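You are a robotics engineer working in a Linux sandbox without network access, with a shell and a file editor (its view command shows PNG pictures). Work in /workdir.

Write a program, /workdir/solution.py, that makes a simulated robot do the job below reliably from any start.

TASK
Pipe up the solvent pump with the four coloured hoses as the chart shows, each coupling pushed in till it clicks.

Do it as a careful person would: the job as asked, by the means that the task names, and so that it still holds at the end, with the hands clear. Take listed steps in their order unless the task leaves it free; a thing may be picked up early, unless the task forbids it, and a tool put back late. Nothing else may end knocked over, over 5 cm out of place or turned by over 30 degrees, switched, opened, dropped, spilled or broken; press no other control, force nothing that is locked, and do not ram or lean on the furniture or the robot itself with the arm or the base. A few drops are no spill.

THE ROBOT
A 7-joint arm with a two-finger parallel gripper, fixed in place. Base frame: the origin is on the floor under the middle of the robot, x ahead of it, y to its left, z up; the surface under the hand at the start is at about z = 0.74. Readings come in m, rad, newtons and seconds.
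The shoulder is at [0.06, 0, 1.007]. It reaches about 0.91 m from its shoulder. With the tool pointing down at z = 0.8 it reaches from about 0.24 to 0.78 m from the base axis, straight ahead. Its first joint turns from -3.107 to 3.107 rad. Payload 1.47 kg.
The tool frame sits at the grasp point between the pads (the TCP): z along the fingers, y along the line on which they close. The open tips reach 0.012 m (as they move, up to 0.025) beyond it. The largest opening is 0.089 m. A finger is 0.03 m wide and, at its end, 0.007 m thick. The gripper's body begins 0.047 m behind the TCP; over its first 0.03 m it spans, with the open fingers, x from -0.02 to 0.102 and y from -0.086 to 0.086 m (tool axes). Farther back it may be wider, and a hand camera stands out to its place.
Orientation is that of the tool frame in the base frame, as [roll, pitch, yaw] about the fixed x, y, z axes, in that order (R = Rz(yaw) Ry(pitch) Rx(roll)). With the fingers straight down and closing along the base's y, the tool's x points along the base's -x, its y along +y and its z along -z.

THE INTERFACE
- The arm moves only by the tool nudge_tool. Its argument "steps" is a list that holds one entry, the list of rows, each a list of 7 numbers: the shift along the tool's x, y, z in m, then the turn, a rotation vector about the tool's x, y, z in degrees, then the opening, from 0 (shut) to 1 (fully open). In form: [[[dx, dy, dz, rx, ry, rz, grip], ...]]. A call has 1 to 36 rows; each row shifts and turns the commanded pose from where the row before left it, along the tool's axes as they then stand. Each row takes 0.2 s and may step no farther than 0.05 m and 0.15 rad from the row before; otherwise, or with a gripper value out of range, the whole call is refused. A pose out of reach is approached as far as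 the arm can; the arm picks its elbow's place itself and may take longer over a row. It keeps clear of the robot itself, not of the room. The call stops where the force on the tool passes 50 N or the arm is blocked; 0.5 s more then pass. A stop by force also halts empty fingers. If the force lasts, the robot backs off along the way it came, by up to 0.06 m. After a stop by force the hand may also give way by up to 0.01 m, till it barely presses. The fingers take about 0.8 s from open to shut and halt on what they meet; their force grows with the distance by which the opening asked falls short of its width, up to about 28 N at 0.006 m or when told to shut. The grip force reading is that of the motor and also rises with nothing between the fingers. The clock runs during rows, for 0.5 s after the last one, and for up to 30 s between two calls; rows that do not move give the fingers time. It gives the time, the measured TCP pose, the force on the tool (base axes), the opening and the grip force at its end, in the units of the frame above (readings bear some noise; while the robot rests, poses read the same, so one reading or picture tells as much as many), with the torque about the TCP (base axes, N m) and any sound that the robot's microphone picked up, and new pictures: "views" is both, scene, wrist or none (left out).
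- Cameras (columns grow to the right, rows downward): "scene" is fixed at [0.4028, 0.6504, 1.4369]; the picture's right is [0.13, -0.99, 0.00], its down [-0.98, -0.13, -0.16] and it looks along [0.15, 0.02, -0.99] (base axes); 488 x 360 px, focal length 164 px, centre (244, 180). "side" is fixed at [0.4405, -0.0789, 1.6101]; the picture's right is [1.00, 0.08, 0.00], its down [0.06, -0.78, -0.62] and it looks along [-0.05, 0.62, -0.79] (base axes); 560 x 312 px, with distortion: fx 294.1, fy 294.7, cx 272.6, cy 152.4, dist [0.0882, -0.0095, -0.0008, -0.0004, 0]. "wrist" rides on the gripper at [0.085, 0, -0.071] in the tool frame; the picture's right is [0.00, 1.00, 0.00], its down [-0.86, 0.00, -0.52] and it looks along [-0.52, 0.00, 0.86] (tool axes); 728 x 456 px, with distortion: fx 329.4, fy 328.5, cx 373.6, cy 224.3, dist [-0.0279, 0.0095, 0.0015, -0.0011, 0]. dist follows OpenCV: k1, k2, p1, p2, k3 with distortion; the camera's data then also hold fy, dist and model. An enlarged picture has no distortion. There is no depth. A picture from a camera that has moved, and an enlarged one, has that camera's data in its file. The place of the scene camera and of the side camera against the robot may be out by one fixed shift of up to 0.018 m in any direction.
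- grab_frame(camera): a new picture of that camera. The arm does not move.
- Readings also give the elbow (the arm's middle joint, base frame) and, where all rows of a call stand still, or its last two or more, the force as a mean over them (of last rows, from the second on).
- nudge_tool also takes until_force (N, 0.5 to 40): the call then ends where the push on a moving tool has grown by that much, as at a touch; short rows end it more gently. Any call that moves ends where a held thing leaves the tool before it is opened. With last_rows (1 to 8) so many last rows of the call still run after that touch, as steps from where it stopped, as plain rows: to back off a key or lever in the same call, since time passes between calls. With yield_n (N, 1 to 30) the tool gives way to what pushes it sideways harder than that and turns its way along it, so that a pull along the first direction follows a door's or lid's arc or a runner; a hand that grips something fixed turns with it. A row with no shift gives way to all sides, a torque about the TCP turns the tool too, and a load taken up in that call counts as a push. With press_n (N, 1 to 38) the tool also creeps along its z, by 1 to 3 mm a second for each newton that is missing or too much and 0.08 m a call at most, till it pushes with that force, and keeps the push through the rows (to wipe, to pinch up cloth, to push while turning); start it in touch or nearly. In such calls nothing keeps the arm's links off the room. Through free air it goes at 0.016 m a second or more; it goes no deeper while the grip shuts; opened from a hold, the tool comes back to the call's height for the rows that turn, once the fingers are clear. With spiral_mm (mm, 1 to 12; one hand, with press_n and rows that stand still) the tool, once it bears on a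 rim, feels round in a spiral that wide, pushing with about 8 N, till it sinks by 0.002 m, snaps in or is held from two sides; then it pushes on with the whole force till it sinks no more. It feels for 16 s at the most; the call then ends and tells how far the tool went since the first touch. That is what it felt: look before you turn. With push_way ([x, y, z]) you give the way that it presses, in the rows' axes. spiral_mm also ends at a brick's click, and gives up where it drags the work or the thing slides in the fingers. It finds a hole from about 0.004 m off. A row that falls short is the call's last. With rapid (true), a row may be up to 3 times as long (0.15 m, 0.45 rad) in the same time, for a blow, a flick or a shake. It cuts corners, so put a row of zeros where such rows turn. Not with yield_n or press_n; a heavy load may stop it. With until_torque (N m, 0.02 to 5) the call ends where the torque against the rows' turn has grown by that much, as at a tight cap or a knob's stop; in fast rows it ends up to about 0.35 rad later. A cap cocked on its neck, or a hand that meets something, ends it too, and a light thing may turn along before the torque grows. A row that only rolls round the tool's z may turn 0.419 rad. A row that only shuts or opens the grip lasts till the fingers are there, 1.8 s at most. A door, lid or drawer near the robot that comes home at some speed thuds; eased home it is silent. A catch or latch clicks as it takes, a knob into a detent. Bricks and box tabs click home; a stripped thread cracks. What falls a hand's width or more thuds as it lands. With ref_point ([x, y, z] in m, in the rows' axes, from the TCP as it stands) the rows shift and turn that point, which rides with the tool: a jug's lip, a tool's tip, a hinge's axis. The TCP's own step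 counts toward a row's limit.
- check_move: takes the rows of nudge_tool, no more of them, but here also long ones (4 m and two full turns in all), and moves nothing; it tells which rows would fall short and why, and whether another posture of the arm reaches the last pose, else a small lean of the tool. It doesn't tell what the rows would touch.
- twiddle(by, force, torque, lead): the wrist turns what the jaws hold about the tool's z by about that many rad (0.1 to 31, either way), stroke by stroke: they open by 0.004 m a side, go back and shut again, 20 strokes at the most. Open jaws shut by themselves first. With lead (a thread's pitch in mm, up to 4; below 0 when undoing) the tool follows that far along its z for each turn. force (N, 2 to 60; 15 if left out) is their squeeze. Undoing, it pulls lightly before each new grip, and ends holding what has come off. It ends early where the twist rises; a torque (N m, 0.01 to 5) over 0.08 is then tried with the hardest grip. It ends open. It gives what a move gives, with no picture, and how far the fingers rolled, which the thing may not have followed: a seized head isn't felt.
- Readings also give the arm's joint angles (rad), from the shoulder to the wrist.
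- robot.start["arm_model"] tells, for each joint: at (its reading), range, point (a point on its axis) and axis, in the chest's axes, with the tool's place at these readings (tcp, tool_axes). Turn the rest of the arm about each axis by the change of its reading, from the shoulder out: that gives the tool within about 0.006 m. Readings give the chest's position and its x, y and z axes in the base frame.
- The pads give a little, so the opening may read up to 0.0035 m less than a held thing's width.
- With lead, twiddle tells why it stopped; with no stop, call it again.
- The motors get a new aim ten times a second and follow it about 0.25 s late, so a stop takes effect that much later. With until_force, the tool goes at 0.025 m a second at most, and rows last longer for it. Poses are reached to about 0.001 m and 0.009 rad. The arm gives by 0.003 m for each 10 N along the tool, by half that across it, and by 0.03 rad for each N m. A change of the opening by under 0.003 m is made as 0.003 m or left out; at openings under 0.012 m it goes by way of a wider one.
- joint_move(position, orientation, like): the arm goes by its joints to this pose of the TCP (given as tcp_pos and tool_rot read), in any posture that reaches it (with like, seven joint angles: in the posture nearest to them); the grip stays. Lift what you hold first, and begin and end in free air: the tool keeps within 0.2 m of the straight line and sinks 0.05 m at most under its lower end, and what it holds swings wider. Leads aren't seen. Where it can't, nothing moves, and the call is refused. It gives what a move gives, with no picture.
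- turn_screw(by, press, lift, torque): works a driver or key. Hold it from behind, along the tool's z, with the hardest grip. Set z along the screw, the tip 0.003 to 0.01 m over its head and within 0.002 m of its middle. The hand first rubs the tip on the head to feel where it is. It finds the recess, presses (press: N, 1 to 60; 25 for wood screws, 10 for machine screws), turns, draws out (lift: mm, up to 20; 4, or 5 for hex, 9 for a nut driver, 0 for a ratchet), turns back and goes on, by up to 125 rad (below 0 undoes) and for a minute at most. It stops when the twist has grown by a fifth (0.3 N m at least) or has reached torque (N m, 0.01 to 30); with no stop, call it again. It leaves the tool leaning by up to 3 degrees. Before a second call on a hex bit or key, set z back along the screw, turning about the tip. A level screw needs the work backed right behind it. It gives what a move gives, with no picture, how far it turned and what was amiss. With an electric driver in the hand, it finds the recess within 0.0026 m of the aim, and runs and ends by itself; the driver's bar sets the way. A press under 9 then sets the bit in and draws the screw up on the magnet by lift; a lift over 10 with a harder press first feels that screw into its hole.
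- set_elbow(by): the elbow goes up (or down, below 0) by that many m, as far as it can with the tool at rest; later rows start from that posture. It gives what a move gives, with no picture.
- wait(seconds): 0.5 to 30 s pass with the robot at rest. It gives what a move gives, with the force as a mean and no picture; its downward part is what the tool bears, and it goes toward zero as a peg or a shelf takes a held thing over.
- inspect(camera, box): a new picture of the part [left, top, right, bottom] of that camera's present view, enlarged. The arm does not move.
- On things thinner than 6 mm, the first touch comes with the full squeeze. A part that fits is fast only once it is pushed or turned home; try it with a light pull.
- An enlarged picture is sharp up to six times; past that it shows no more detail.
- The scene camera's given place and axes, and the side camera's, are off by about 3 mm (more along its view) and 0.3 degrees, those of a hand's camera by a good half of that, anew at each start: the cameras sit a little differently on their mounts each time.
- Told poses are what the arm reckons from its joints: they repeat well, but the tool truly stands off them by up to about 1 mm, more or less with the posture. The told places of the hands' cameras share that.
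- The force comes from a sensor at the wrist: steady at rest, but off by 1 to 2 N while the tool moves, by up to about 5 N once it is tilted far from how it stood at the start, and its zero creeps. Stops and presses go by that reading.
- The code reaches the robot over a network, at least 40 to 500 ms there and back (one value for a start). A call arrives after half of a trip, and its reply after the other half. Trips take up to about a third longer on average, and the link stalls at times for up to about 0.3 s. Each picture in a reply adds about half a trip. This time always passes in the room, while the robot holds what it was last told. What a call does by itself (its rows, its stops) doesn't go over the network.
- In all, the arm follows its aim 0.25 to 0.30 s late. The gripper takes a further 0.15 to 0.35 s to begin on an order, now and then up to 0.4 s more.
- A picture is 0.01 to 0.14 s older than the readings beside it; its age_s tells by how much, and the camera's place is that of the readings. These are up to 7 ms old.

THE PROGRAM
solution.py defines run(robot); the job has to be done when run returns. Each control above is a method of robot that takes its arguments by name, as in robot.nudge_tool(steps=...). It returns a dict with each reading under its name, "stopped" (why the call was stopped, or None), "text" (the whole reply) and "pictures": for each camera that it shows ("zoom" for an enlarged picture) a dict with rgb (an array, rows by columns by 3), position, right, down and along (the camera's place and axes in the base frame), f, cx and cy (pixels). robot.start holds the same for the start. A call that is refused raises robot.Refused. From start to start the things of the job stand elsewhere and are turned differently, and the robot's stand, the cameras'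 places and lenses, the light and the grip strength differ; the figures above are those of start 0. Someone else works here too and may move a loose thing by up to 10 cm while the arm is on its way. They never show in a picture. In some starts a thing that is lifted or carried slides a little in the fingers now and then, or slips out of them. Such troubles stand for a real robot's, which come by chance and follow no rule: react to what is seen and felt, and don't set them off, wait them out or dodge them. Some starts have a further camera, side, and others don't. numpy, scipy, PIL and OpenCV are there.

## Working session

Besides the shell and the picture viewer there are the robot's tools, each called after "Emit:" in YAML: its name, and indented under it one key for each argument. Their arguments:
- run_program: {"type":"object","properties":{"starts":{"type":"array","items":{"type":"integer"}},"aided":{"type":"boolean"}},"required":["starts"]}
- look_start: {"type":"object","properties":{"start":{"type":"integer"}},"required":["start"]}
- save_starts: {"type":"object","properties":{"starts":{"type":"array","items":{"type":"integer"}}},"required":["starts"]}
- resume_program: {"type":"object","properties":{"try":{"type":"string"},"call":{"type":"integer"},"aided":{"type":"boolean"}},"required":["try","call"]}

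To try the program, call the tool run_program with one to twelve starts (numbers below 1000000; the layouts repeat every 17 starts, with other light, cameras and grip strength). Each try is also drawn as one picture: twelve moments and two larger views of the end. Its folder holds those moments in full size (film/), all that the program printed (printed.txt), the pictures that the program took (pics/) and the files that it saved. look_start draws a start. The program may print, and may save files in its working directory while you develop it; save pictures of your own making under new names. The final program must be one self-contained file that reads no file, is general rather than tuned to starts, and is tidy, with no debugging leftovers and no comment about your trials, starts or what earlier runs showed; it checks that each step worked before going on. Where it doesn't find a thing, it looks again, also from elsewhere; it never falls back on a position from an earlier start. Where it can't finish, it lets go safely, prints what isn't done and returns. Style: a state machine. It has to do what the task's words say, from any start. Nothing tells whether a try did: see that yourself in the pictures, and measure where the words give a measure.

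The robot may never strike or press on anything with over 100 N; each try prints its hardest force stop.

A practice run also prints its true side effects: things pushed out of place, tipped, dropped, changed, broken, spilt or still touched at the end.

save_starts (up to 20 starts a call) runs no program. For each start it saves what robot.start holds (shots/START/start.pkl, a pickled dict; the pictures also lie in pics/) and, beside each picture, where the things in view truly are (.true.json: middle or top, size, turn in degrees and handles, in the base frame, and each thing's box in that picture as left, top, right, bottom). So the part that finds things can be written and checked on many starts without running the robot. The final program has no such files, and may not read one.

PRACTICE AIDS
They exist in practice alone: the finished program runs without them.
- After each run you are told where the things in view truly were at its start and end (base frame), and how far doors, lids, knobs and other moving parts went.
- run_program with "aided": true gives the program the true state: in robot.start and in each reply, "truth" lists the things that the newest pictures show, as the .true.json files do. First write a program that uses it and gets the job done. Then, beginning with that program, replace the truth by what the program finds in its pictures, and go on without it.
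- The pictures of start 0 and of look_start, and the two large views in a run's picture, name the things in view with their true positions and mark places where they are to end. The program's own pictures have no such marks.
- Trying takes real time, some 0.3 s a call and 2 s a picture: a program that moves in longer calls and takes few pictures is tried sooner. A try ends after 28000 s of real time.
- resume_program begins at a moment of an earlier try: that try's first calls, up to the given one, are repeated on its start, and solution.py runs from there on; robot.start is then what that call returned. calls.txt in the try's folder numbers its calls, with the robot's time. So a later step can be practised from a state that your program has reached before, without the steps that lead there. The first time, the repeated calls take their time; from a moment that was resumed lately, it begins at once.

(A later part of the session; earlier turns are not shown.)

```bash
cd /workdir; cat parts/p3b_room.py parts/p3c_plan.py dev.py lib.py build.sh mont.py
```

```text
# ---------------------------------------------------------------------------- room for the hand

TIP = 0.025
FINGER_HALF_WIDTH = 0.015
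# how far a finger stands out beyond its pad, by height above the fingertip
FINGER_HEIGHTS, FINGER_BULGE = [0.0, 0.016, 0.017, 0.045, 0.065], [0.008, 0.008, 0.013, 0.018, 0.036]
# the valve blocks, and the bottles and pump behind them, in the row's axes
BLOCKS = ([0.0, -0.26, -0.1], [0.052, 0.26, 0.068])
BEHIND = ([0.055, -0.28, -0.1], [0.30, 0.28, 0.2])


def finger_corners(opening, side):
    """Corners of one finger and its linkage, in tool axes."""
    tip = 0.012 + (TIP - 0.012) * np.sqrt(max(0.0, 1 - (opening / FULL_OPENING) ** 2))
    return np.array([[x, side * (opening / 2 + y), tip - height] for height, bulge in zip(FINGER_HEIGHTS, FINGER_BULGE)
                     for x in (-FINGER_HALF_WIDTH, FINGER_HALF_WIDTH) for y in (0.0, bulge)])


def finger_room(position, rot, opening, obstacles):
    """The gap between the obstacles and all that the fingers sweep in coming down and closing."""
    x, y, z = ((obstacles - position) @ rot).T
    width = opening / 2 + np.interp(TIP - z, FINGER_HEIGHTS, FINGER_BULGE)
    return np.max([np.abs(x) - FINGER_HALF_WIDTH, np.abs(y) - width, z - TIP], axis=0).min(initial=0.02)


def apparatus_room(row, position, rot, opening, boxes=(BLOCKS, BEHIND)):
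    """The gap between the hand and the apparatus."""
    body = np.vstack([box_corners([-0.02, -0.07, -0.047], [0.02, 0.07, -0.047]),
                      box_corners([0.102, -0.025, -0.047], [0.102, 0.025, -0.047])])
    corners = np.vstack([finger_corners(opening, 1), finger_corners(opening, -1), body])
    points = row.to_row(position + corners @ rot.T)
    return min(np.maximum(low - points, points - high).max(axis=1).min() for low, high in boxes)

# ---------------------------------------------------------------------------- where to take hold

HOLD = np.array([-0.007, 0.0, 0.0185])  # where a coupling's middle is to sit, in tool axes
HOSE_OPENING = 0.02


def heading_of(rot):
    return np.arctan2(rot[1, 1], rot[0, 1]) - np.pi / 2


def obstacles_in(scene, coupling=None, colour=None):
    """Points on all hoses and couplings, but for that coupling and the hose of that colour."""
    return np.vstack([points for own, points in scene.hoses.items() if own != colour]
                     + [other.surface() for other in scene.couplings if other is not coupling])


def sleeve_grasp(row, coupling, obstacles):
    """(room, pose, opening): the widest opening that comes down clear round the coupling's sleeve."""
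    obstacles = obstacles[np.linalg.norm(obstacles - coupling.middle, axis=1) < 0.07]
    behind = (obstacles - coupling.middle) @ coupling.axis < CONE_END - 0.003
    obstacles = obstacles[~behind | (np.abs((obstacles - coupling.middle) @ coupling.side) > 0.009)]
    best = (-np.inf, None, None)
    for tilt in {np.clip(coupling.pitch, -0.4, 0.3), np.clip(0.0, coupling.pitch - 0.03, coupling.pitch + 0.2)}:
        rot = hand(coupling.heading, tilt)
        position = coupling.middle - rot @ HOLD
        lowest = (position + finger_corners(2 * SLEEVE_RADIUS, 1) @ rot.T)[:, 2].min()
        position = position + max(0.0, row.table + 0.0007 - lowest) * UP
        for opening in (0.032, 0.027, 0.022):
            room = min(finger_room(position, rot, opening, obstacles), apparatus_room(row, position, rot, opening))
            if room > 0.003:
                break
        room -= 0.01 * abs(tilt - coupling.pitch)
        if room > best[0]:
            best = (room, (position, rot), opening)
    return best


def hose_grasps(scene, colour, trace, boxes=(BLOCKS, BEHIND)):
    """For straight, level stretches of the hose's trace: (room, index in the trace, pose)."""
    row, others = scene.row, obstacles_in(scene, colour=colour)
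    for index, point in enumerate(trace):
        near = trace[np.linalg.norm(trace - point, axis=1) < 0.017]
        if len(near) < 4:
            continue
        middle = near.mean(axis=0)
        _, spreads, (way, _, _) = np.linalg.svd(near - middle)
        if spreads[1] > 0.35 * spreads[0] or abs(way[2]) > 0.5:
            continue
        middle += way * (way @ (point - middle))
        strands = trace[np.linalg.norm(np.cross(trace - middle, way), axis=1) > 0.009]
        obstacles = np.vstack([others, strands[np.abs((strands - middle) @ way) < FINGER_HALF_WIDTH]])
        obstacles = obstacles[np.linalg.norm(obstacles - middle, axis=1) < 0.07]
        position = np.array([middle[0], middle[1], max(row.table, middle[2] - 0.007) + TIP])
        for sign in (1, -1):
            rot = hand(np.arctan2(sign * way[1], sign * way[0]))
            room = min(finger_room(position, rot, HOSE_OPENING, obstacles),
                       apparatus_room(row, position, rot, HOSE_OPENING, boxes))
            if room > 0:
                yield room, index, (position, rot)


def free_place(scene, coupling, grip, anchor, slack, least_shift):
    """(cost, position, swing): where to bring the grip on the hose so that the coupling comes to lie clear."""
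    row = scene.row
    flat = cKDTree(obstacles_in(scene, coupling, coupling.colour)[:, :2])
    places = row.to_base(np.mgrid[-0.24:-0.05:0.01, -0.29:0.291:0.01, 0:1].reshape(3, -1).T)
    shifts = np.linalg.norm((places - grip)[:, :2], axis=1)
    usable = (shifts > least_shift) & (shifts < 0.2)
    if anchor is not None:
        usable &= np.linalg.norm(places - anchor, axis=1) < slack
    places, shifts = places[usable], shifts[usable]
    footprint = coupling.at(*np.array(list(product([-0.022, -0.007, 0.008, 0.02], [-0.012, 0.0, 0.012]))).T)
    footprint = np.vstack([footprint, np.linspace(coupling.middle, grip, 4)]) - grip
    best = (np.inf, None, 0.0)
    for swing in np.radians([0, -25, 25, -50, 50]) if len(places) else ():
        points = places[:, None] + footprint @ turn(swing * UP).T
        gaps = flat.query(points[..., :2])[0]
        room = np.minimum(gaps[:, :12].min(axis=1), -row.to_row(points)[..., 0].max(axis=1) - 0.01)
        cost = (8 * shifts + 0.4 * abs(swing) + 0.3 * abs(wrap(coupling.heading + swing - row.heading))
                - 3 * np.minimum(room, 0.025) / 0.025 - np.minimum(gaps[:, 12:].min(axis=1), 0.015) / 0.015)
        if cost.min() < best[0]:
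            best = (cost.min(), places[np.argmin(cost)], swing)
    return best



# ======================= development shim (not part of the final program)
import pickle, time as _time
np.set_printoptions(suppress=True, linewidth=220, precision=4)
_TRUTH = {}
class _Spy:
    def __init__(self, robot):
        self._r = robot; self.start = robot.start; self.Refused = robot.Refused; self.n = 0
    def __getattr__(self, name):
        f = getattr(self._r, name)
        def g(**k):
            r = f(**k); self.n += 1
            if r.get('truth') and r.get('pictures'): _TRUTH['t'] = r['truth']
            if r.get('stopped'): print('      call', self.n, name, 'stopped:', r['stopped'][:60], r.get('wrist_force'), file=log)
            if r.get('heard') and r['heard'] != 'snap': print('      call', self.n, 'heard', r['heard'], file=log)
            return r
        return g
def _cmp(c):
    T = [t for t in _TRUTH.get('t', []) if t['name'] == c.colour + ' coupling']
    if not T: return ''
    t = min(T, key=lambda t: np.linalg.norm(c.middle - t['centre']))
    return f"err {((c.middle-t['centre'])*1000).round(1)} h {np.degrees(wrap(c.heading-np.radians(t['yaw']+90))):.1f} p {np.degrees(c.pitch):.1f} tilt {t['tilt']}"
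def _desc(j, c):
    return f"{c.colour}{(j.row.to_row(c.middle)*1000).round().astype(int).tolist()}h{np.degrees(wrap(c.heading-j.row.heading)):.0f}p{np.degrees(c.pitch):.0f}"
def _draw(sc, res=0.0015):
    W, H = int(.86/res), int(.47/res); im = np.full((H, W, 3), 235, np.uint8)
    px = lambda P: (lambda L: np.c_[(0.43-L[:, 1])/res, (0.14-L[:, 0])/res].astype(int))(sc.row.to_row(np.reshape(P, (-1, 3))))
    col = {'red': (0, 0, 220), 'green': (0, 150, 0), 'blue': (220, 60, 0), 'yellow': (0, 180, 220)}
    cv2.line(im, (int(.17/res), int(.14/res)), (int(.69/res), int(.14/res)), (0, 0, 0), 1)
    for k in range(8): cv2.circle(im, tuple(px(sc.row.port(k))[0].tolist()), 3, (0, 0, 0), -1)
    for c, P in sc.hoses.items():
        for q in px(P): cv2.circle(im, tuple(q.tolist()), 1, col[c], -1)
    for c in sc.couplings:
        a, b, d = [tuple(q.tolist()) for q in px(c.at(np.array([-.008, .008, .0225])))]
        cv2.line(im, a, b, col[c.colour], int(.013/res)); cv2.line(im, a, d, (0, 0, 0), 1)
    return im
def run(robot):
    global log
    log = open('log.txt', 'w')
    spy = _Spy(robot); j = Job(spy); state = j.find_ports; t0 = _time.time()
    if 'DEV_BEGIN' in globals(): state = DEV_BEGIN(j)
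    while state is not None:
        name = state.__name__; n0 = spy.n
        state = state(); a = j.arm
        s = f"[{n0}-{spy.n} t{a.reply['time']:.0f} r{_time.time()-t0:.0f}] {name}: "
        try:
            if name in ('find_ports', 'calibrate'): s += f"{j.row.values} off {(j.offset*1000).round(1)}"
            if name == 'study_chart': s += str(j.chart)
            if name == 'survey':
                s += f"#{j.rounds} " + ' '.join(_desc(j, c) for c in j.scene.couplings if j.row.port_of(c) not in j.plugged) + f" | seated {[(j.row.port_of(c), round(float(j.row.to_row(c.middle)[0])*1000,1)) for c in j.scene.couplings if j.row.port_of(c) in j.plugged]}"
                cv2.imwrite(f'scene{j.rounds:02d}.png', _draw(j.scene))
                pickle.dump((j.row.values, j.offset, j.white, j.plugged, spy.n), open(f'scene{j.rounds:02d}.pkl', 'wb'))
            if name == 'choose' and state.__name__ != 'finish': s += f"{j.target and _desc(j, j.target)} -> {j.port} {state.__name__} | " + ' '.join(f"{o[1][0]}{o[3]}:{o[0]:.1f}" for o in j.options)
            if name == 'grasp': s += f"raw z{(j.raw.middle[2]-j.row.table)*1000:.1f} p{np.degrees(j.raw.pitch):.1f} {_cmp(j.seen)} shares {np.round(j.shares, 2)} open {a.opening} z {(a.position[2]-j.row.table)*1000:.1f} held {j.held and ((j.held[0]*1000).round(1), round(float(j.held[1]), 3))} j {a.joints.round(1)}"
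            if name == 'carry': s += f"open {a.opening} F {a.force}"
            if name == 'align': s += f"row d {((j.near_row.port(j.port)-j.row.port(j.port))@j.row.axes*1000).round(1)} {j.row_share:.2f} prior {_cmp(j.before)} | seen {_cmp(j.seen)} {np.round(j.shares, 2)} d {((j.seen.middle-j.before.middle)@j.row.axes*1000).round(1)}"
            if name == 'push':
                T = np.array(j.trace); s += f"{a.heard!r} pulled {np.round(j.pulled, 4)} " + ' '.join(f"{t[0]*1000:.1f}/{t[1]:.0f}({t[4]:.0f},{t[5]:.0f})" for t in T) + f" off {(T[-1,2:4]*1000).round(1)}"
            s += getattr(j, 'note', ''); j.note = ''
        except Exception as e: s += ' DEV ' + repr(e)
        if name not in ('let_go', 'withdraw'): print(s, file=log, flush=True)
import glob,pickle,json,sys
from itertools import product,permutations,combinations
from scipy.ndimage import map_coordinates,gaussian_filter1d
import os
for _f in sorted(glob.glob(os.path.dirname(os.path.abspath(__file__))+'/parts/p[0-3]*.py')): exec(compile(open(_f).read(),_f,'exec'))
from tools import load
from mont import mont
np.set_printoptions(suppress=True,linewidth=200)
def start(s): return pickle.load(open(f'/workdir/shots/{s}/start.pkl','rb'))
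def R_of(r): return Rotation.from_euler('xyz',r['tool_rot']).as_matrix()
def hide_fingers(v,P,R,opening):
    tip=0.012+0.0135*np.sqrt(max(0,1-(opening/0.0887)**2))
    for s in (1,-1):
        for lo,hi in [((-.017,-.001,-.02),(.017,.010,tip+.001)),((-.017,-.001,-.047),(.017,.018,tip-.015)),((-.017,-.001,-.05),(.017,.04,tip-.035))]:
            c=box_corners(lo,hi)+[0,opening/2,0]
            v.hide(P+(c*[1,s,1])@R.T)
def survey(s):
    O,yaw,log=pickle.load(open(f'/workdir/runs/009_start{s}/log.pkl','rb'))
    offs=[camera_offset(View(p),P,R,.0888) for p,t,P,R in log]
    off=np.median([o for o in offs if o is not None],0)
    V=[]
    for p,t,P,R in log:
        v=View(p,off); hide_fingers(v,P,R,.0888); V.append(v)
    return V,log,offs
def white_of(v,row):
    g=np.mgrid[-0.2:-0.03:0.005,-0.22:0.22:0.005,0:1].reshape(3,-1).T
    px=v.project(row.to_base(g)); ok=sample(v.open,px,0)>0
    c=np.array([sample(v.rgb[...,k],px[ok]) for k in range(3)]).T
    w=np.median(c/c.mean(1,keepdims=True),0); return w
def draw_scene(sc,truth=None,res=0.001):
    W,H=int(.86/res),int(.47/res); im=np.full((H,W,3),235,np.uint8)
    px=lambda P:(lambda L:np.c_[(0.43-L[:,1])/res,(0.14-L[:,0])/res].astype(int))(sc.row.to_row(np.reshape(P,(-1,3))))
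    col={'red':(0,0,220),'green':(0,150,0),'blue':(220,60,0),'yellow':(0,180,220)}
    cv2.line(im,(int(.18/res),int(.14/res)),(int(.68/res),int(.14/res)),(0,0,0),1)
    for k in range(8): cv2.circle(im,tuple(px(sc.row.port(k))[0]),4,(0,0,0),-1)
    for c,P in sc.hoses.items():
        for q in px(P): cv2.circle(im,tuple(q),1,col[c],-1)
    for c in sc.couplings:
        a,b,d=px(c.at(np.array([-.012,.012,.0225]))); cv2.line(im,tuple(a),tuple(b),col[c.colour],int(.012/res)); cv2.line(im,tuple(a),tuple(d),(0,0,0),2)
    return im
def compare(cs,truth):
    out=[]
    for t in truth:
        if 'coupling' not in t['name']: continue
        own=[c for c in cs if c.colour in t['name']]
        c=min(own,key=lambda c:np.linalg.norm(c.middle-t['centre']),default=None)
        if c is None or np.linalg.norm(c.middle-t['centre'])>.015: out.append(f"MISS {t['name']} {t['centre']}"); continue
        out.append(f"{c.colour} {((c.middle-t['centre'])*1000).round(1)} h {np.degrees(wrap(c.heading-np.radians(t['yaw']+90))):.1f} p {np.degrees(c.pitch):.1f} tilt {t['tilt']} q {getattr(c,'quality',0):.2f}")
    return out
#!/bin/bash
cd /workdir
python3 - "$@" <<'P'
import glob,sys
t='\n\n\n'.join(open(f).read().strip('\n') for f in sorted(glob.glob('parts/p*.py')))+'\n'
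if 'final' not in sys.argv: t+=open('dev.py').read()
for a in sys.argv[1:]:
    if a.endswith('.py'): t+=open(a).read()
open('solution.py','w').write(t)
compile(t,'solution.py','exec')
print(t.count('\n'),'lines')
P
import cv2,numpy as np,sys
def mont(ims,cols,out,scale=1,labels=None):
    h=max(i.shape[0] for i in ims); w=max(i.shape[1] for i in ims)
    rows=(len(ims)+cols-1)//cols
    M=np.zeros((rows*h,cols*w,3),np.uint8)
    for k,i in enumerate(ims):
        i=i.copy()
        if labels: cv2.putText(i,str(labels[k]),(5,20),0,0.7,(255,0,255),2)
        M[k//cols*h:k//cols*h+i.shape[0],k%cols*w:k%cols*w+i.shape[1]]=i
    if scale!=1: M=cv2.resize(M,None,fx=scale,fy=scale,interpolation=cv2.INTER_AREA if scale<1 else cv2.INTER_CUBIC)
    cv2.imwrite(out,M)
if __name__=='__main__':
    out=sys.argv[1]; cols=int(sys.argv[2]); sc=float(sys.argv[3])
    mont([cv2.imread(f) for f in sys.argv[4:]],cols,out,sc,[f[-22:] for f in sys.argv[4:]])
```

```bash
cd /workdir; cut -c1-330 runs/011_start1/log.txt | grep -v "^.*align\|carry"; python3 mont.py v/a.png 4 0.85 runs/011_start1/scene*.png
```

```text
[0-0 t0 r0] find_ports: [ 0.5031  0.192   0.74   -0.0004] off [0. 0. 0.]
[0-4 t6 r6] calibrate: [ 0.4996  0.1903  0.7394 -0.0009] off [-1.3 -3.2 -2.1]
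[4-6 t10 r9] study_chart: {'red': [6, 7], 'yellow': [2, 5], 'green': [1, 4], 'blue': [0, 3]}
[6-14 t22 r30] survey: #1 red[-84, -80, 8]h-29p-4 red[-38, 31, 9]h-21p-5 yellow[-88, -264, 6]h-11p2 yellow[-67, -162, 7]h-12p1 green[-118, 176, 8]h26p1 green[-164, 269, 10]h25p6 blue[-41, -27, 8]h15p1 blue[-87, 71, 8]h17p-2 | seated []
[14-14 t22 r30] choose: yellow[-67, -162, 7]h-12p1 -> 2 grasp | y2:-1.0 r7:-0.5 b3:2.1 gNone:2.2 r6:2.3 gNone:5.1 yNone:5.2 bNone:5.2
[14-26 t52 r53] grasp: raw z8.8 p-0.2 err [ 0.  -0.1 -0.1] h -0.2 p 0.0 tilt 90 shares [1. 1.] open 0.0148 z 26.3 held (array([-7.3, -0. , 18.7]), 0.002) j [-1.4  0.6  1.4  2.5 -1.   0.7 -2.1]
[29-41 t88 r97] push: 'snap' pulled [ 3.2691 -0.0002] 1.2/2(1,-1) 2.1/3(1,-1) 3.5/6(-1,0) 5.3/6(0,-1) 5.8/9(-0,-0) 6.5/12(-2,1) 7.0/14(-2,-0) 7.8/16(-1,-0) 11.4/13(0,-2) off [-0.2  0.1]
[43-51 t103 r118] survey: #2 red[-84, -79, 8]h-29p-4 red[-38, 31, 9]h-22p-4 yellow[-106, -93, 8]h-48p-7 green[-118, 176, 9]h27p2 green[-164, 269, 10]h25p4 blue[-41, -27, 8]h15p1 blue[-85, 72, 8]h16p-2 | seated [(2, -12.6)]
[51-51 t103 r118] choose: blue[-41, -27, 8]h15p1 -> 3 grasp | b3:-0.9 yNone:-0.8 gNone:2.2 bNone:2.2 gNone:5.1 rNone:5.2 r6:5.3
[51-59 t126 r132] grasp: raw z7.1 p0.8 err [-0.6 -0.7 -0.1] h 0.3 p 0.0 tilt 90 shares [1. 1.] open 0.0148 z 25.8 held (array([-6.4, -0. , 18.3]), -0.002) j [-1.   1.3  1.5  2.3 -1.4  1.3 -2.1]
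[62-73 t152 r170] push: 'snap' pulled [ 5.5193 -0.0001] 1.8/1(-0,0) 2.8/4(-0,1) 3.8/6(-1,-0) 5.6/6(-0,-2) 6.2/9(-0,-1) 6.9/12(-1,-0) 7.8/15(-2,1) 11.6/10(0,-3) off [0.2 0.4]
[75-83 t168 r190] survey: #3 red[-97, -80, 7]h-33p-1 red[-39, 31, 8]h-21p1 yellow[-116, -85, 8]h-57p-6 green[-164, 269, 9]h25p2 green[-118, 176, 10]h26p4 blue[-102, 128, 9]h31p2 | seated [(2, -12.4), (3, -11.8)]
[83-83 t168 r190] choose: yellow[-116, -85, 8]h-57p-6 -> None take_hose | yNone:2.2 gNone:2.2 gNone:5.1 rNone:5.2 bNone:5.2 rNone:8.2
[83-89 t185 r203] take_hose: open 0.004 z 34.2 path [[-153.0, 81.0, 35.0], [-159.0, 105.0, 47.0], [-159.0, 105.0, 171.0], [-90.0, 110.0, 171.0], [-90.0, 110.0, 29.0]]
      call 90 nudge_tool stopped: stopped in row 4: the force on the tool changed by as much a [4.5, -1.4, -0.8]
[89-90 t189 r210] move_hose: 
      call 92 nudge_tool stopped: stopped in row 14: the force on the tool changed by as much  [3.4, -0.7, 1.0]
[90-92 t194 r220] put_down: 
[94-102 t209 r247] survey: #4 red[-95, -64, 7]h-31p-1 red[-39, 31, 8]h-24p1 yellow[-137, -56, 8]h-58p-3 green[-164, 269, 10]h25p3 green[-118, 176, 8]h27p2 blue[-98, 133, 9]h30p0 | seated [(2, -13.3), (3, -11.8)]
[102-102 t209 r247] choose: green[-118, 176, 8]h27p2 -> None take_hose | bNone:-0.8 gNone:2.2 yNone:2.7 r7:2.8 gNone:5.1 rNone:8.2
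[102-108 t229 r263] take_hose: open 0.0044 z 25.5 path [[-170.0, 150.0, 25.0], [-192.0, 139.0, 37.0], [-192.0, 139.0, 100.0], [-150.0, 170.0, 100.0], [-150.0, 170.0, 29.0]]
[108-110 t240 r289] move_hose: 
[112-120 t255 r314] survey: #5 red[-95, -65, 7]h-31p-1 red[-39, 31, 8]h-24p0 yellow[-137, -56, 8]h-59p-3 green[-163, 275, 10]h25p3 green[-99, 198, 9]h28p2 blue[-98, 133, 9]h30p-1 | seated [(2, -13.3), (3, -11.7)]
[120-120 t255 r314] choose: yellow[-137, -56, 8]h-59p-3 -> None take_hose | bNone:-0.8 yNone:2.7 gNone:2.7 r7:2.8 gNone:5.7 rNone:8.2
[120-126 t271 r330] take_hose: open 0.004 z 35.1 path [[-172.0, 97.0, 36.0], [-178.0, 122.0, 48.0], [-178.0, 122.0, 158.0], [-100.0, 30.0, 158.0], [-100.0, 30.0, 29.0]]
      call 127 nudge_tool stopped: stopped in row 3: the force on the tool changed by as much a [3.9, -1.3, 0.1]
[126-127 t274 r337] move_hose: 
[127-129 t278 r345] put_down: 
[131-139 t294 r372] survey: #6 red[-96, -63, 7]h-34p-0 red[-40, 31, 8]h-27p-0 yellow[-162, -39, 8]h-68p-5 green[-163, 275, 9]h25p4 green[-99, 198, 9]h27p2 blue[-97, 135, 9]h31p-1 | seated [(2, -13.6), (3, -11.7)]
[139-139 t294 r372] choose: red[-96, -63, 7]h-34p-0 -> 7 grasp | r7:2.0 gNone:2.7 yNone:3.2 bNone:5.2 gNone:5.7 rNone:8.2
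[139-151 t322 r396] grasp: raw z8.3 p0.3 err [-0.3  0.1 -0.1] h -0.1 p 0.0 tilt 90 shares [1. 1.] open 0.0148 z 26.0 held (array([-6.7, -0. , 18.4]), 0.004) j [ 1.4  0.2 -1.   2.6  0.3  0.4 -2.4]
[154-165 t354 r463] push: 'snap' pulled [ 5.2292 -0.0001] 1.4/1(0,-1) 3.1/3(0,-2) 3.8/5(0,-2) 5.8/7(0,-0) 6.0/8(-0,-2) 7.2/12(-0,0) 8.2/17(-0,3) 11.9/10(0,-2) off [ 0.2 -0.1]
[167-175 t369 r490] survey: #7 red[-108, 5, 10]h63p-8 yellow[-124, -73, 8]h-60p-5 green[-163, 276, 10]h25p4 green[-99, 198, 9]h28p1 blue[-94, 138, 9]h44p1 | seated [(7, -10.6), (2, -13.7), (3, -11.9)]
[175-175 t369 r491] choose: red[-108, 5, 10]h63p-8 -> None take_hose | rNone:-0.8 b0:-0.4 gNone:2.7 yNone:3.2 gNone:5.7
[175-183 t395 r514] take_hose: open 0.004 z 29.1 path [[-159.0, -98.0, 31.0], [-170.0, -120.0, 43.0], [-170.0, -120.0, 129.0], [-150.0, -140.0, 129.0], [-150.0, -140.0, 29.0]]
[183-185 t408 r543] move_hose: 
[187-197 t431 r577] survey: #8 red[-65, -64, 8]h37p0 yellow[-123, -72, 8]h-59p-1 green[-163, 275, 11]h24p5 green[-100, 198, 10]h28p2 blue[-100, 127, 9]h38p-2 | seated [(7, -10.8), (2, -13.8), (3, -12.0)]
[197-197 t431 r577] choose: red[-65, -64, 8]h37p0 -> 6 grasp | r6:-3.5 bNone:2.2 gNone:2.7 yNone:3.2 gNone:5.7
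[197-207 t460 r605] grasp: raw z7.6 p0.5 err [-0.1  0.3 -0.1] h -0.1 p 0.0 tilt 90 shares [1. 1.] open 0.0148 z 26.0 held (array([-7.1,  0. , 18.5]), -0.002) j [ 1.6  0.4 -1.2  2.5  0.8  0.6  2.2]
[210-215 t479 r644] push: '' pulled [-0.1197 -0.0033] 0.5/3(-0,1) 0.5/9(0,2) off [-0.6  0.8]
[215-220 t489 r659] push: '' pulled [-0.1597 -0.0033] 0.4/4(-0,1) 0.4/9(-0,2) off [ 0.3 -0.1]
[220-232 t510 r691] push: '' pulled [ 4.4306 -0.0006] 1.1/2(-1,-3) 2.4/5(0,-3) 3.8/7(0,-2) 4.7/10(0,-1) 4.9/14(0,2) 5.3/18(0,1) 5.5/22(0,3) 6.0/24(0,1) 6.2/26(-0,1) off [-0.2 -0.7]
[232-234 t514 r698] put_down: 
[236-247 t538 r730] survey: #9 red[-51, -122, 7]h14p3 yellow[-123, -72, 7]h-59p-1 green[-163, 276, 10]h24p4 green[-99, 198, 9]h28p1 blue[-100, 127, 9]h39p-2 | seated [(7, -10.8), (2, -13.8), (3, -11.8)]
[247-247 t538 r731] choose: red[-51, -122, 7]h14p3 -> 6 grasp | r6:-3.0 bNone:2.2 gNone:2.7 yNone:3.2 gNone:5.7
[247-259 t569 r751] grasp: raw z8.1 p0.5 err [-0.6 -0.2 -1.1] h -0.1 p 0.0 tilt 90 shares [1. 1.] open 0.0152 z 26.3 held (array([-7.7, -0. , 18.7]), 0.003) j [-1.3  0.8  1.4  2.5 -1.1  0.9 -2.4]
[262-273 t594 r782] push: 'snap' pulled [ 5.7395 -0.0001] 1.6/1(-1,-1) 3.1/4(-1,-1) 3.8/6(-1,-1) 5.7/7(-0,-1) 6.5/10(-1,0) 7.1/13(-1,1) 7.7/16(-0,0) 11.6/10(1,-3) off [-0.2 -0. ]
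[275-283 t609 r800] survey: #10 yellow[-123, -73, 7]h-59p-1 green[-163, 276, 9]h25p2 green[-99, 198, 9]h29p1 blue[-100, 127, 9]h38p-2 | seated [(7, -10.7), (6, -10.9), (2, -13.5), (3, -11.9)]
[283-283 t609 r801] choose: blue[-100, 127, 9]h38p-2 -> None take_hose | bNone:2.2 gNone:2.7 yNone:3.2 gNone:5.7
[283-289 t628 r813] take_hose: open 0.0044 z 27.0 path [[-175.0, 6.0, 27.0], [-188.0, -15.0, 39.0], [-188.0, -15.0, 156.0], [-130.0, 30.0, 156.0], [-130.0, 30.0, 29.0]]
      call 290 nudge_tool stopped: stopped in row 3: the force on the tool changed by as much a [4.2, 1.3, 0.3]
[289-290 t630 r819] move_hose: 
[290-292 t633 r825] put_down: 
[294-302 t649 r854] survey: #11 yellow[-120, -81, 7]h-59p-2 green[-163, 275, 9]h25p3 green[-99, 198, 8]h28p1 blue[-128, 95, 9]h50p1 | seated [(7, -10.9), (6, -10.9), (2, -13.8), (3, -12.7)]
[302-302 t649 r854] choose: blue[-128, 95, 9]h50p1 -> None take_hose | bNone:-0.3 gNone:2.7 yNone:3.2 gNone:5.7
[302-308 t670 r869] take_hose: open 0.004 z 26.0 path [[-189.0, -17.0, 27.0], [-201.0, -39.0, 39.0], [-201.0, -39.0, 139.0], [-130.0, 40.0, 139.0], [-130.0, 40.0, 29.0]]
      call 309 nudge_tool stopped: stopped in row 6: the force on the tool changed by as much a [5.0, 2.5, -2.2]
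[308-309 t674 r878] move_hose: 
[309-311 t681 r891] put_down: 
      call 313 heard pop, thud
[313-321 t696 r921] survey: #12 yellow[-110, -79, 7]h-53p-2 green[-163, 275, 10]h24p5 green[-99, 198, 9]h28p2 blue[-155, -33, 13]h66p1 blue[-137, -106, 7]h-21p0 | seated [(6, -11.0), (7, -11.7), (2, -13.9)]
[321-321 t696 r922] choose: blue[-137, -106, 7]h-21p0 -> 0 grasp | b0:-2.5 y5:-2.4 bNone:0.2 gNone:2.7 gNone:5.7
[321-329 t720 r940] grasp: raw z8.0 p0.2 err [-0.4  0.1 -0.1] h -0.0 p 0.0 tilt 90 shares [1. 1.] open 0.0148 z 25.9 held (array([-7.2,  0. , 18.3]), 0.004) j [-1.5  0.3  1.6  2.8 -0.7  0.5 -2. ]
[332-344 t760 r1007] push: 'snap' pulled [2.9683 0.    ] 1.0/2(0,-2) 2.3/4(-0,-2) 3.5/6(-1,-1) 5.5/7(-1,-1) 6.0/9(-2,-1) 6.3/12(-2,-0) 6.8/14(-2,0) 7.4/16(-2,-1) 11.3/12(1,-2) off [-0.1  0.1]
[346-358 t780 r1038] survey: #13 yellow[-103, -62, 7]h-54p-2 green[-163, 275, 10]h25p4 blue[-172, 156, 12]h-137p-6 | seated [(7, -10.7), (6, -10.9), (2, -13.8), (0, -13.3)]
[358-358 t780 r1038] choose: yellow[-103, -62, 7]h-54p-2 -> None take_hose | yNone:0.2 gNone:3.0 gNone:3.7
      call 362 nudge_tool stopped: stopped in row 3: the force on the tool changed by as much a [-0.2, -0.3, 0.7]
[358-364 t802 r1052] take_hose: open 0.0044 z 26.7 path [[-138.0, -16.0, 25.0], [-153.0, 4.0, 37.0], [-153.0, 4.0, 98.0], [-130.0, -40.0, 98.0], [-130.0, -40.0, 29.0]]
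[364-366 t812 r1073] move_hose: 
[368-376 t828 r1104] survey: #14 yellow[-92, -83, 7]h-51p-1 green[-163, 275, 10]h25p4 blue[-172, 156, 12]h-137p-5 | seated [(7, -11.1), (6, -11.1), (2, -13.7), (0, -13.5)]
[376-376 t828 r1104] choose: yellow[-92, -83, 7]h-51p-1 -> None take_hose | yNone:0.7 gNone:3.0 gNone:3.7
      call 380 nudge_tool stopped: stopped in row 3: the force on the tool changed by as much a [-0.3, -0.5, 0.5]
[376-382 t849 r1122] take_hose: open 0.0044 z 26.9 path [[-128.0, -41.0, 25.0], [-144.0, -22.0, 37.0], [-144.0, -22.0, 96.0], [-110.0, -20.0, 96.0], [-110.0, -20.0, 29.0]]
[382-384 t859 r1142] move_hose: 
[386-394 t875 r1173] survey: #15 yellow[-66, -55, 7]h-37p-1 green[-163, 276, 9]h25p2 blue[-172, 156, 12]h-137p-5 | seated [(7, -10.7), (6, -11.0), (2, -13.8), (0, -13.0)]
[394-394 t875 r1173] choose: yellow[-66, -55, 7]h-37p-1 -> 5 grasp | y5:-2.0 gNone:3.0 gNone:3.7
[394-404 t902 r1196] grasp: raw z8.3 p0.0 err [ 0.1  0.1 -0.1] h 0.5 p 0.0 tilt 90 shares [1. 1.] open 0.0148 z 25.8 held (array([-6.3,  0. , 18.2]), 0.004) j [ 0.1  0.2  0.2  2.5 -0.1  0.4 -2.1]
[407-413 t921 r1233] push: '' pulled [ 0.0498 -0.003 ] 1.3/4(1,1) 1.5/7(-0,-0) 1.6/10(0,-0) off [ 0.  -0.8]
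[413-419 t933 r1251] push: '' pulled [-0.13  -0.003] 0.8/2(-0,-1) 0.7/7(-1,1) 0.8/11(-1,2) off [ 0.3 -0.3]
[419-431 t954 r1282] push: '' pulled [ 4.5001 -0.0002] 1.7/1(-0,-1) 2.3/3(0,-3) 3.6/6(-1,-2) 4.0/10(-1,0) 4.2/12(-1,1) 4.7/16(-1,1) 5.2/17(0,1) 5.2/21(-1,3) 5.4/26(-1,4) off [ 0.4 -1.3]
      call 433 nudge_tool stopped: stopped in row 7: the force on the tool changed by as much a [0.2, -0.2, 0.8]
[431-433 t959 r1291] put_down: 
      call 435 heard thud
[435-445 t978 r1323] survey: #16 yellow[-123, -51, 8]h-47p-3 green[-163, 275, 11]h24p6 blue[-172, 156, 12]h-137p-5 | seated [(7, -10.9), (6, -11.1), (2, -14.1), (0, -13.4)]
[445-445 t978 r1323] choose: yellow[-123, -51, 8]h-47p-3 -> 5 grasp | y5:-1.5 gNone:3.0 gNone:3.7
[445-455 t1002 r1342] grasp: raw z7.8 p-0.1 err [ 0.3  0.2 -1.1] h 0.3 p 0.0 tilt 89 shares [1. 1.] open 0.0156 z 26.3 held (array([-7.2,  0. , 18.7]), 0.005) j [ 1.5  0.1 -1.   2.7  0.2  0.4 -2. ]
[458-470 t1032 r1386] push: 'snap' pulled [ 7.4794 -0.0002] 1.8/0(-0,-0) 2.3/2(0,-2) 3.9/4(-0,-1) 6.4/5(-1,-1) 7.0/8(-1,1) 7.5/10(-1,0) 8.1/14(-0,2) 8.5/16(-1,1) 12.4/12(-0,-3) off [0.  0.2]
[472-480 t1048 r1411] survey: #17 green[-163, 276, 9]h25p4 blue[-172, 156, 11]h-137p-5 | seated [(7, -10.6), (6, -10.8), (5, -11.4), (2, -13.9), (0, -13.0)]
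[480-480 t1048 r1411] choose: green[-163, 276, 9]h25p4 -> None take_hose | gNone:3.0 gNone:3.7
      call 484 nudge_tool stopped: stopped in row 3: the force on the tool changed by as much a [-0.4, -0.8, 0.3]
[480-486 t1067 r1423] take_hose: open 0.0044 z 27.1 path [[-210.0, 252.0, 25.0], [-232.0, 241.0, 37.0], [-232.0, 241.0, 95.0], [-190.0, 270.0, 95.0], [-190.0, 270.0, 29.0]]
[486-488 t1078 r1444] move_hose: 
[490-498 t1093 r1470] survey: #18 green[-142, 291, 10]h21p3 green[-118, 210, 9]h31p-1 blue[-183, 166, 11]h-147p-3 | seated [(6, -11.0), (7, -11.0), (2, -13.9), (5, -11.6), (0, -12.8)]
[498-498 t1093 r1470] choose: green[-142, 291, 10]h21p3 -> None take_hose | gNone:3.2 gNone:6.2
      call 502 nudge_tool stopped: stopped in row 3: the force on the tool changed by as much a [-0.7, -0.2, 0.9]
[498-504 t1116 r1485] take_hose: open 0.0044 z 26.8 path [[-198.0, 270.0, 25.0], [-221.0, 261.0, 37.0], [-221.0, 261.0, 98.0], [-180.0, 250.0, 98.0], [-180.0, 250.0, 29.0]]
[504-506 t1126 r1507] move_hose: 
[508-516 t1141 r1543] survey: #19 green[-127, 265, 10]h8p8 green[-125, 223, 9]h45p2 blue[-177, 165, 11]h-143p-2 | seated [(7, -10.7), (6, -10.9), (2, -13.9), (5, -11.7), (0, -13.2)]
[516-516 t1141 r1543] choose: green[-125, 223, 9]h45p2 -> None take_hose | gNone:3.7 gNone:6.7
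      call 520 nudge_tool stopped: stopped in row 3: the force on the tool changed by as much a [-0.7, -0.5, 1.2]
[516-522 t1165 r1560] take_hose: open 0.0044 z 26.9 path [[-225.0, 156.0, 25.0], [-246.0, 143.0, 37.0], [-246.0, 143.0, 139.0], [-240.0, 90.0, 139.0], [-240.0, 90.0, 29.0]]
[522-524 t1180 r1588] move_hose: 
[526-534 t1195 r1614] survey: #20 green[-192, 257, 9]h40p2 green[-119, 70, 8]h-9p1 blue[-185, 234, 11]h176p-9 | seated [(7, -10.8), (6, -10.9), (2, -13.7), (5, -11.6), (0, -13.1)]
[534-534 t1195 r1614] choose: green[-192, 257, 9]h40p2 -> None take_hose | gNone:4.2 gNone:4.2
      call 541 nudge_tool stopped: stopped in row 3: the force on the tool changed by as much a [-0.7, -0.8, 0.6]
[534-543 t1220 r1630] take_hose: open 0.0044 z 27.1 path [[-237.0, 217.0, 26.0], [-256.0, 200.0, 38.0], [-256.0, 200.0, 99.0], [-240.0, 250.0, 99.0], [-240.0, 250.0, 29.0]]
[543-545 t1231 r1650] move_hose: 
[547-555 t1246 r1679] survey: #21 green[-138, 104, 9]h-8p4 green[-196, 289, 9]h42p1 blue[-98, 312, 12]h103p-10 | seated [(6, -10.9), (7, -10.8), (2, -13.9), (5, -11.7), (0, -13.1)]
[555-555 t1246 r1679] choose: 
[555-555 t1246 r1679] finish: 
```

View /workdir/v/a.png

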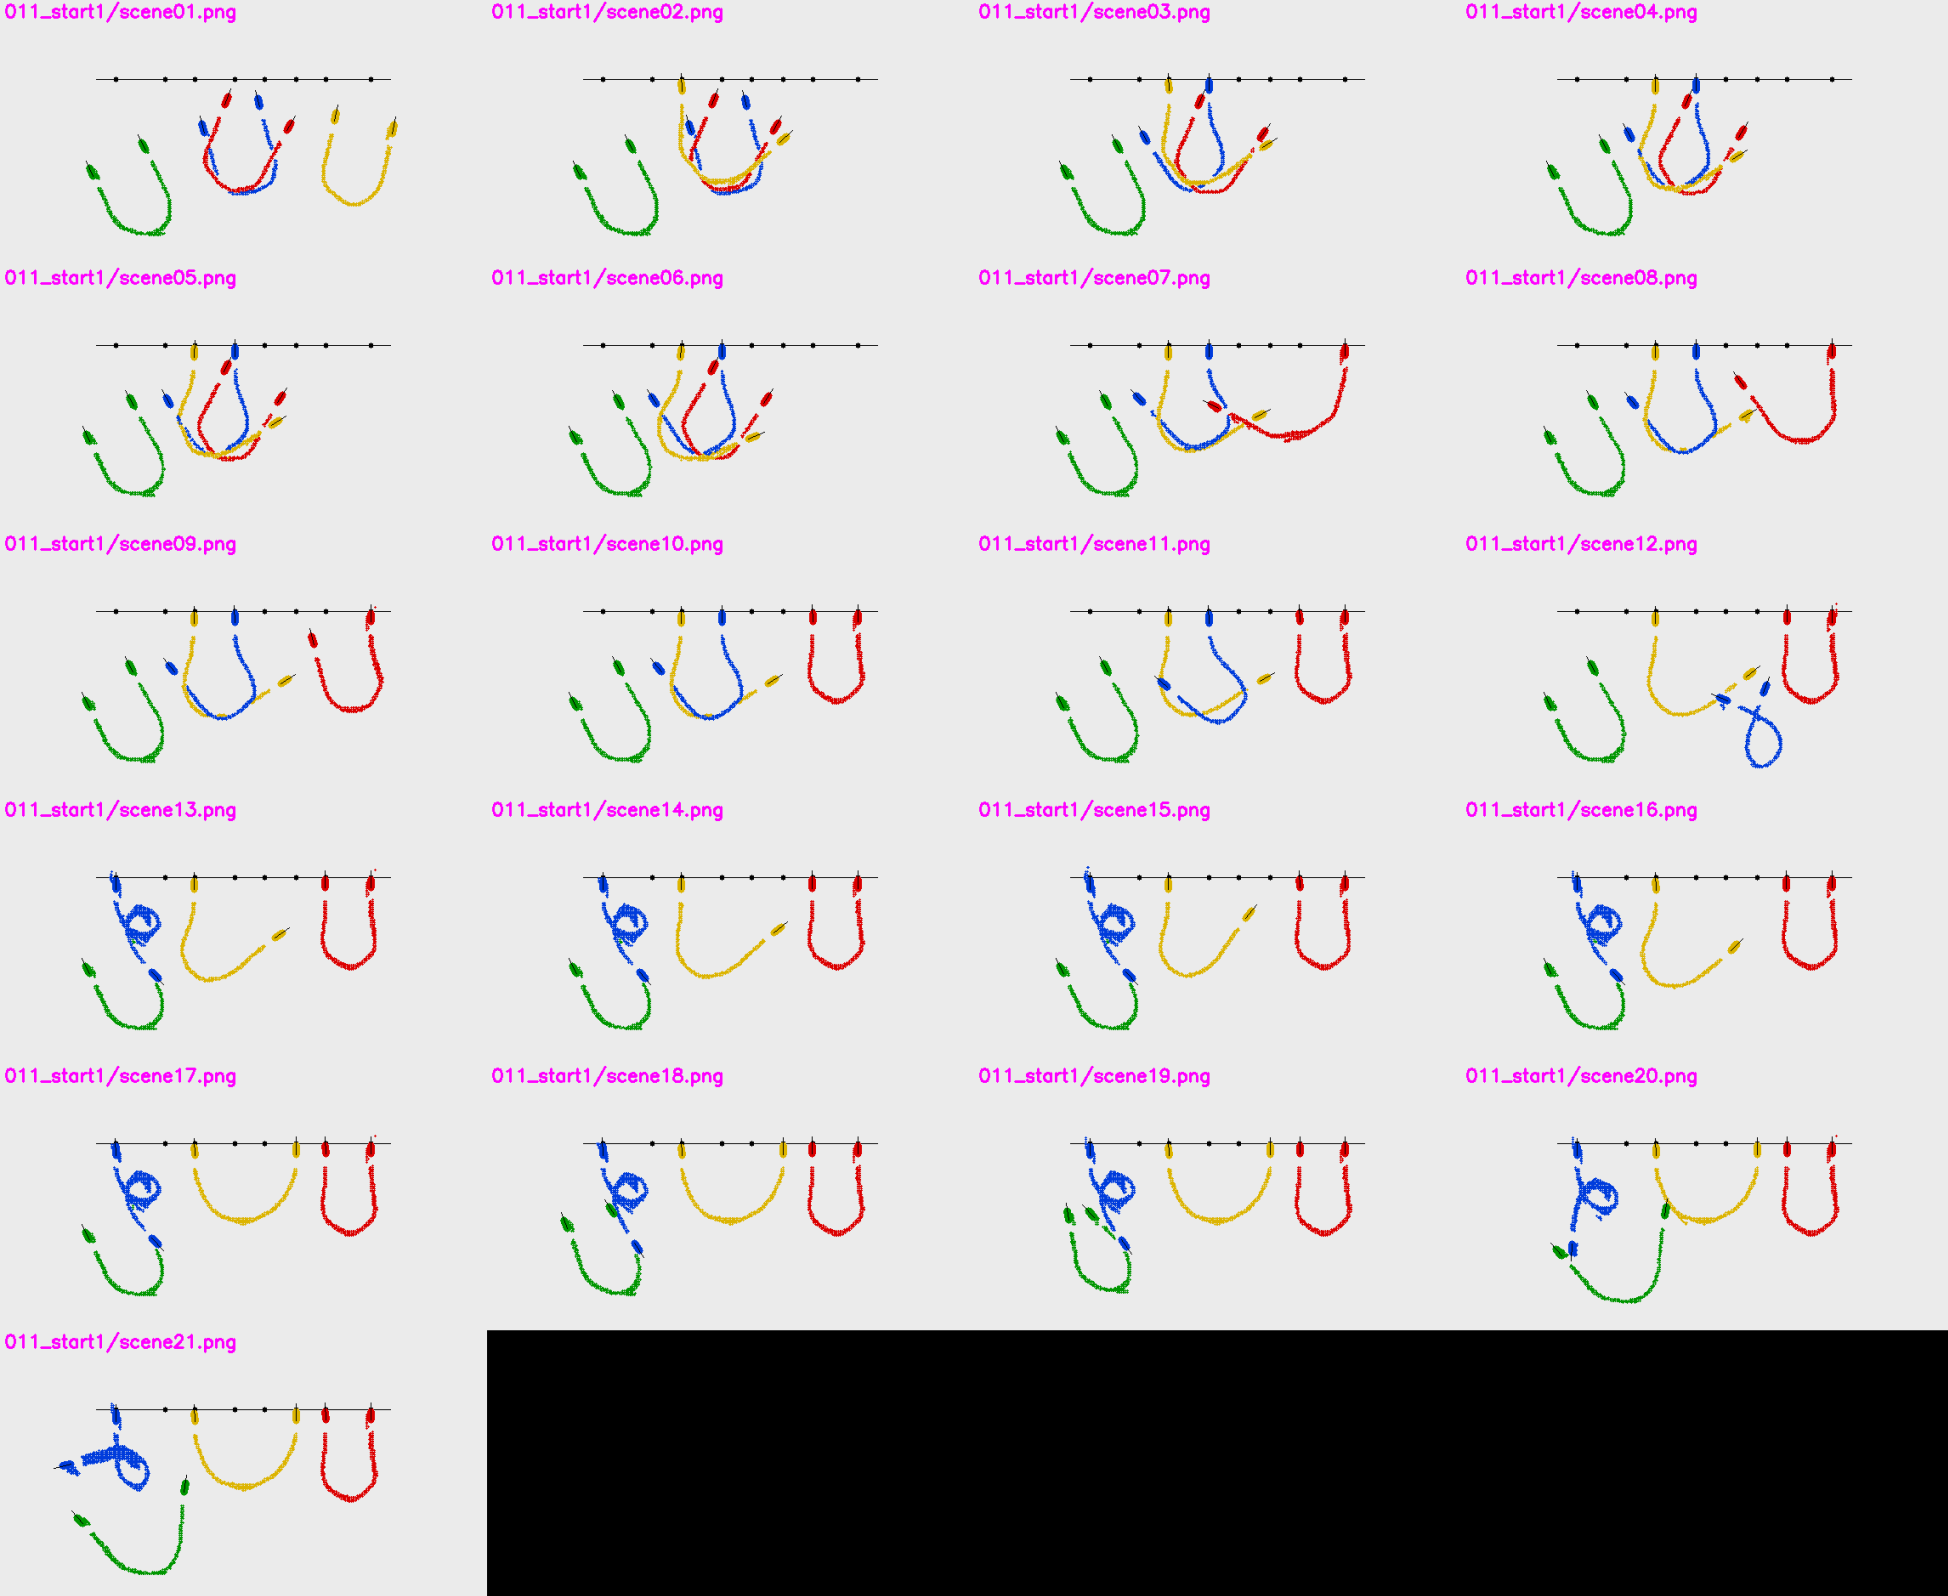

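```bash
cd /workdir; cat t4.py; cat tools.py | head -30; ls runs/011_start1/pics | head -20; sed -n 305,316p runs/011_start1/calls.txt | cut -c1-250
```

```text
# offline replay of surveys: python3 t4.py run n_views
from lib import *
import time,re
def views_of(D,k,nv):
    rv,off,white,plugged,n=pickle.load(open(f'{D}/scene{k:02d}.pkl','rb'))[:5]
    W=sorted(glob.glob(D+'/pics/*wrist.png'))
    W=W[1+2+1:][(k-1)*nv:k*nv]
    V=[]
    for f in W:
        p=load(f); v=View(p,off,white)
        R=np.array([-0.8556*v.axes[1]-0.5176*v.axes[2],v.axes[0],-0.5176*v.axes[1]+0.8556*v.axes[2]]).T
        P=p['position']-R@[.085,0,-.07]
        for side in (1,-1):
            c=finger_corners(.0887,side)*[1.05,1,1]
            for a in range(0,len(c)-4,4): v.hide(P+c[a:a+8]@R.T)
        V.append(v)
    return Row(*rv),V
if __name__=='__main__':
    D=sys.argv[1]; nv=int(sys.argv[2]); ims=[]
    for k in map(int,sys.argv[3:]):
        row,V=views_of(D,k,nv); t=time.time()
        sc=Scene(row,V,(-.33,-.42,.0025),(.04,.42,.06))
        print(k,round(time.time()-t,1),[f"{c.colour}{(row.to_row(c.middle)*1000).round().astype(int).tolist()}h{np.degrees(wrap(c.heading-row.heading)):.0f}p{np.degrees(c.pitch):.0f}q{c.quality:.2f}" for c in sc.couplings])
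        print('   under',[(a,b) for a,b in permutations(HUES,2) if sc.lies_under(a,b)])
        ims+=[draw_scene(sc,res=.0012),V[1].rgb[:300,:,::-1].clip(0,255).astype(np.uint8)]
    mont(ims,2,'v/a.png')
import json,cv2,numpy as np,pickle,glob
def load(path):
    d=json.load(open(path.replace('.png','.json')))
    for k in ('position','right','down','along','dist'):
        if k in d: d[k]=np.array(d[k],float)
    d['rgb']=cv2.imread(path)[:,:,::-1].copy()
    return d
def K(p): return np.array([[p['f'],0,p['cx']],[0,p.get('fy',p['f']),p['cy']],[0,0,1.]])
def Rm(p): return np.array([p['right'],p['down'],p['along']])
def rays(p,uv):
    uv=np.array(uv,float).reshape(-1,1,2)
    n=cv2.undistortPoints(uv,K(p),p.get('dist',np.zeros(5))).reshape(-1,2)
    d=np.c_[n,np.ones(len(n))]@Rm(p)
    return d/np.linalg.norm(d,axis=1,keepdims=True)
def proj(p,X):
    X=(np.array(X,float).reshape(-1,3)-p['position'])@Rm(p).T
    return cv2.projectPoints(X,np.zeros(3),np.zeros(3),K(p),p.get('dist',np.zeros(5)))[0].reshape(-1,2)
def tri(obs):
    A=np.zeros((3,3));b=np.zeros(3)
    for p,uv in obs:
        d=rays(p,uv)[0]; M=np.eye(3)-np.outer(d,d); A+=M; b+=M@p['position']
    X=np.linalg.solve(A,b)
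    return X,[np.round(proj(p,X)[0]-uv,1).tolist() for p,uv in obs]
def onz(p,uv,z):
    d=rays(p,uv); return p['position']+d*((z-p['position'][2])/d[:,2:3])
def ortho(p,o,ex,ey,w,h,res):
    u,v=np.meshgrid(np.arange(w)*res,np.arange(h)*res)
    X=np.array(o)+u[...,None]*np.array(ex)+v[...,None]*np.array(ey)
    m=proj(p,X.reshape(-1,3)).reshape(h,w,2).astype(np.float32)
    return cv2.remap(p['rgb'],m[...,0],m[...,1],cv2.INTER_CUBIC)
000_scene.json
000_scene.png
000_side.json
000_side.png
000_wrist.json
000_wrist.png
002_wrist.json
002_wrist.png
005_wrist.json
005_wrist.png
007_wrist.json
007_wrist.png
010_wrist.json
010_wrist.png
012_wrist.json
012_wrist.png
015_wrist.json
015_wrist.png
017_wrist.json
017_wrist.png
305 664.9 s nudge_tool
306 666.4 s nudge_tool
307 667.5 s nudge_tool
308 669.6 s nudge_tool
309 674.1 s nudge_tool
310 675.3 s nudge_tool
311 680.6 s nudge_tool
312 682.5 s nudge_tool
313 685.5 s nudge_tool
314 688.4 s nudge_tool
315 688.9 s grab_frame
316 691.0 s nudge_tool
```

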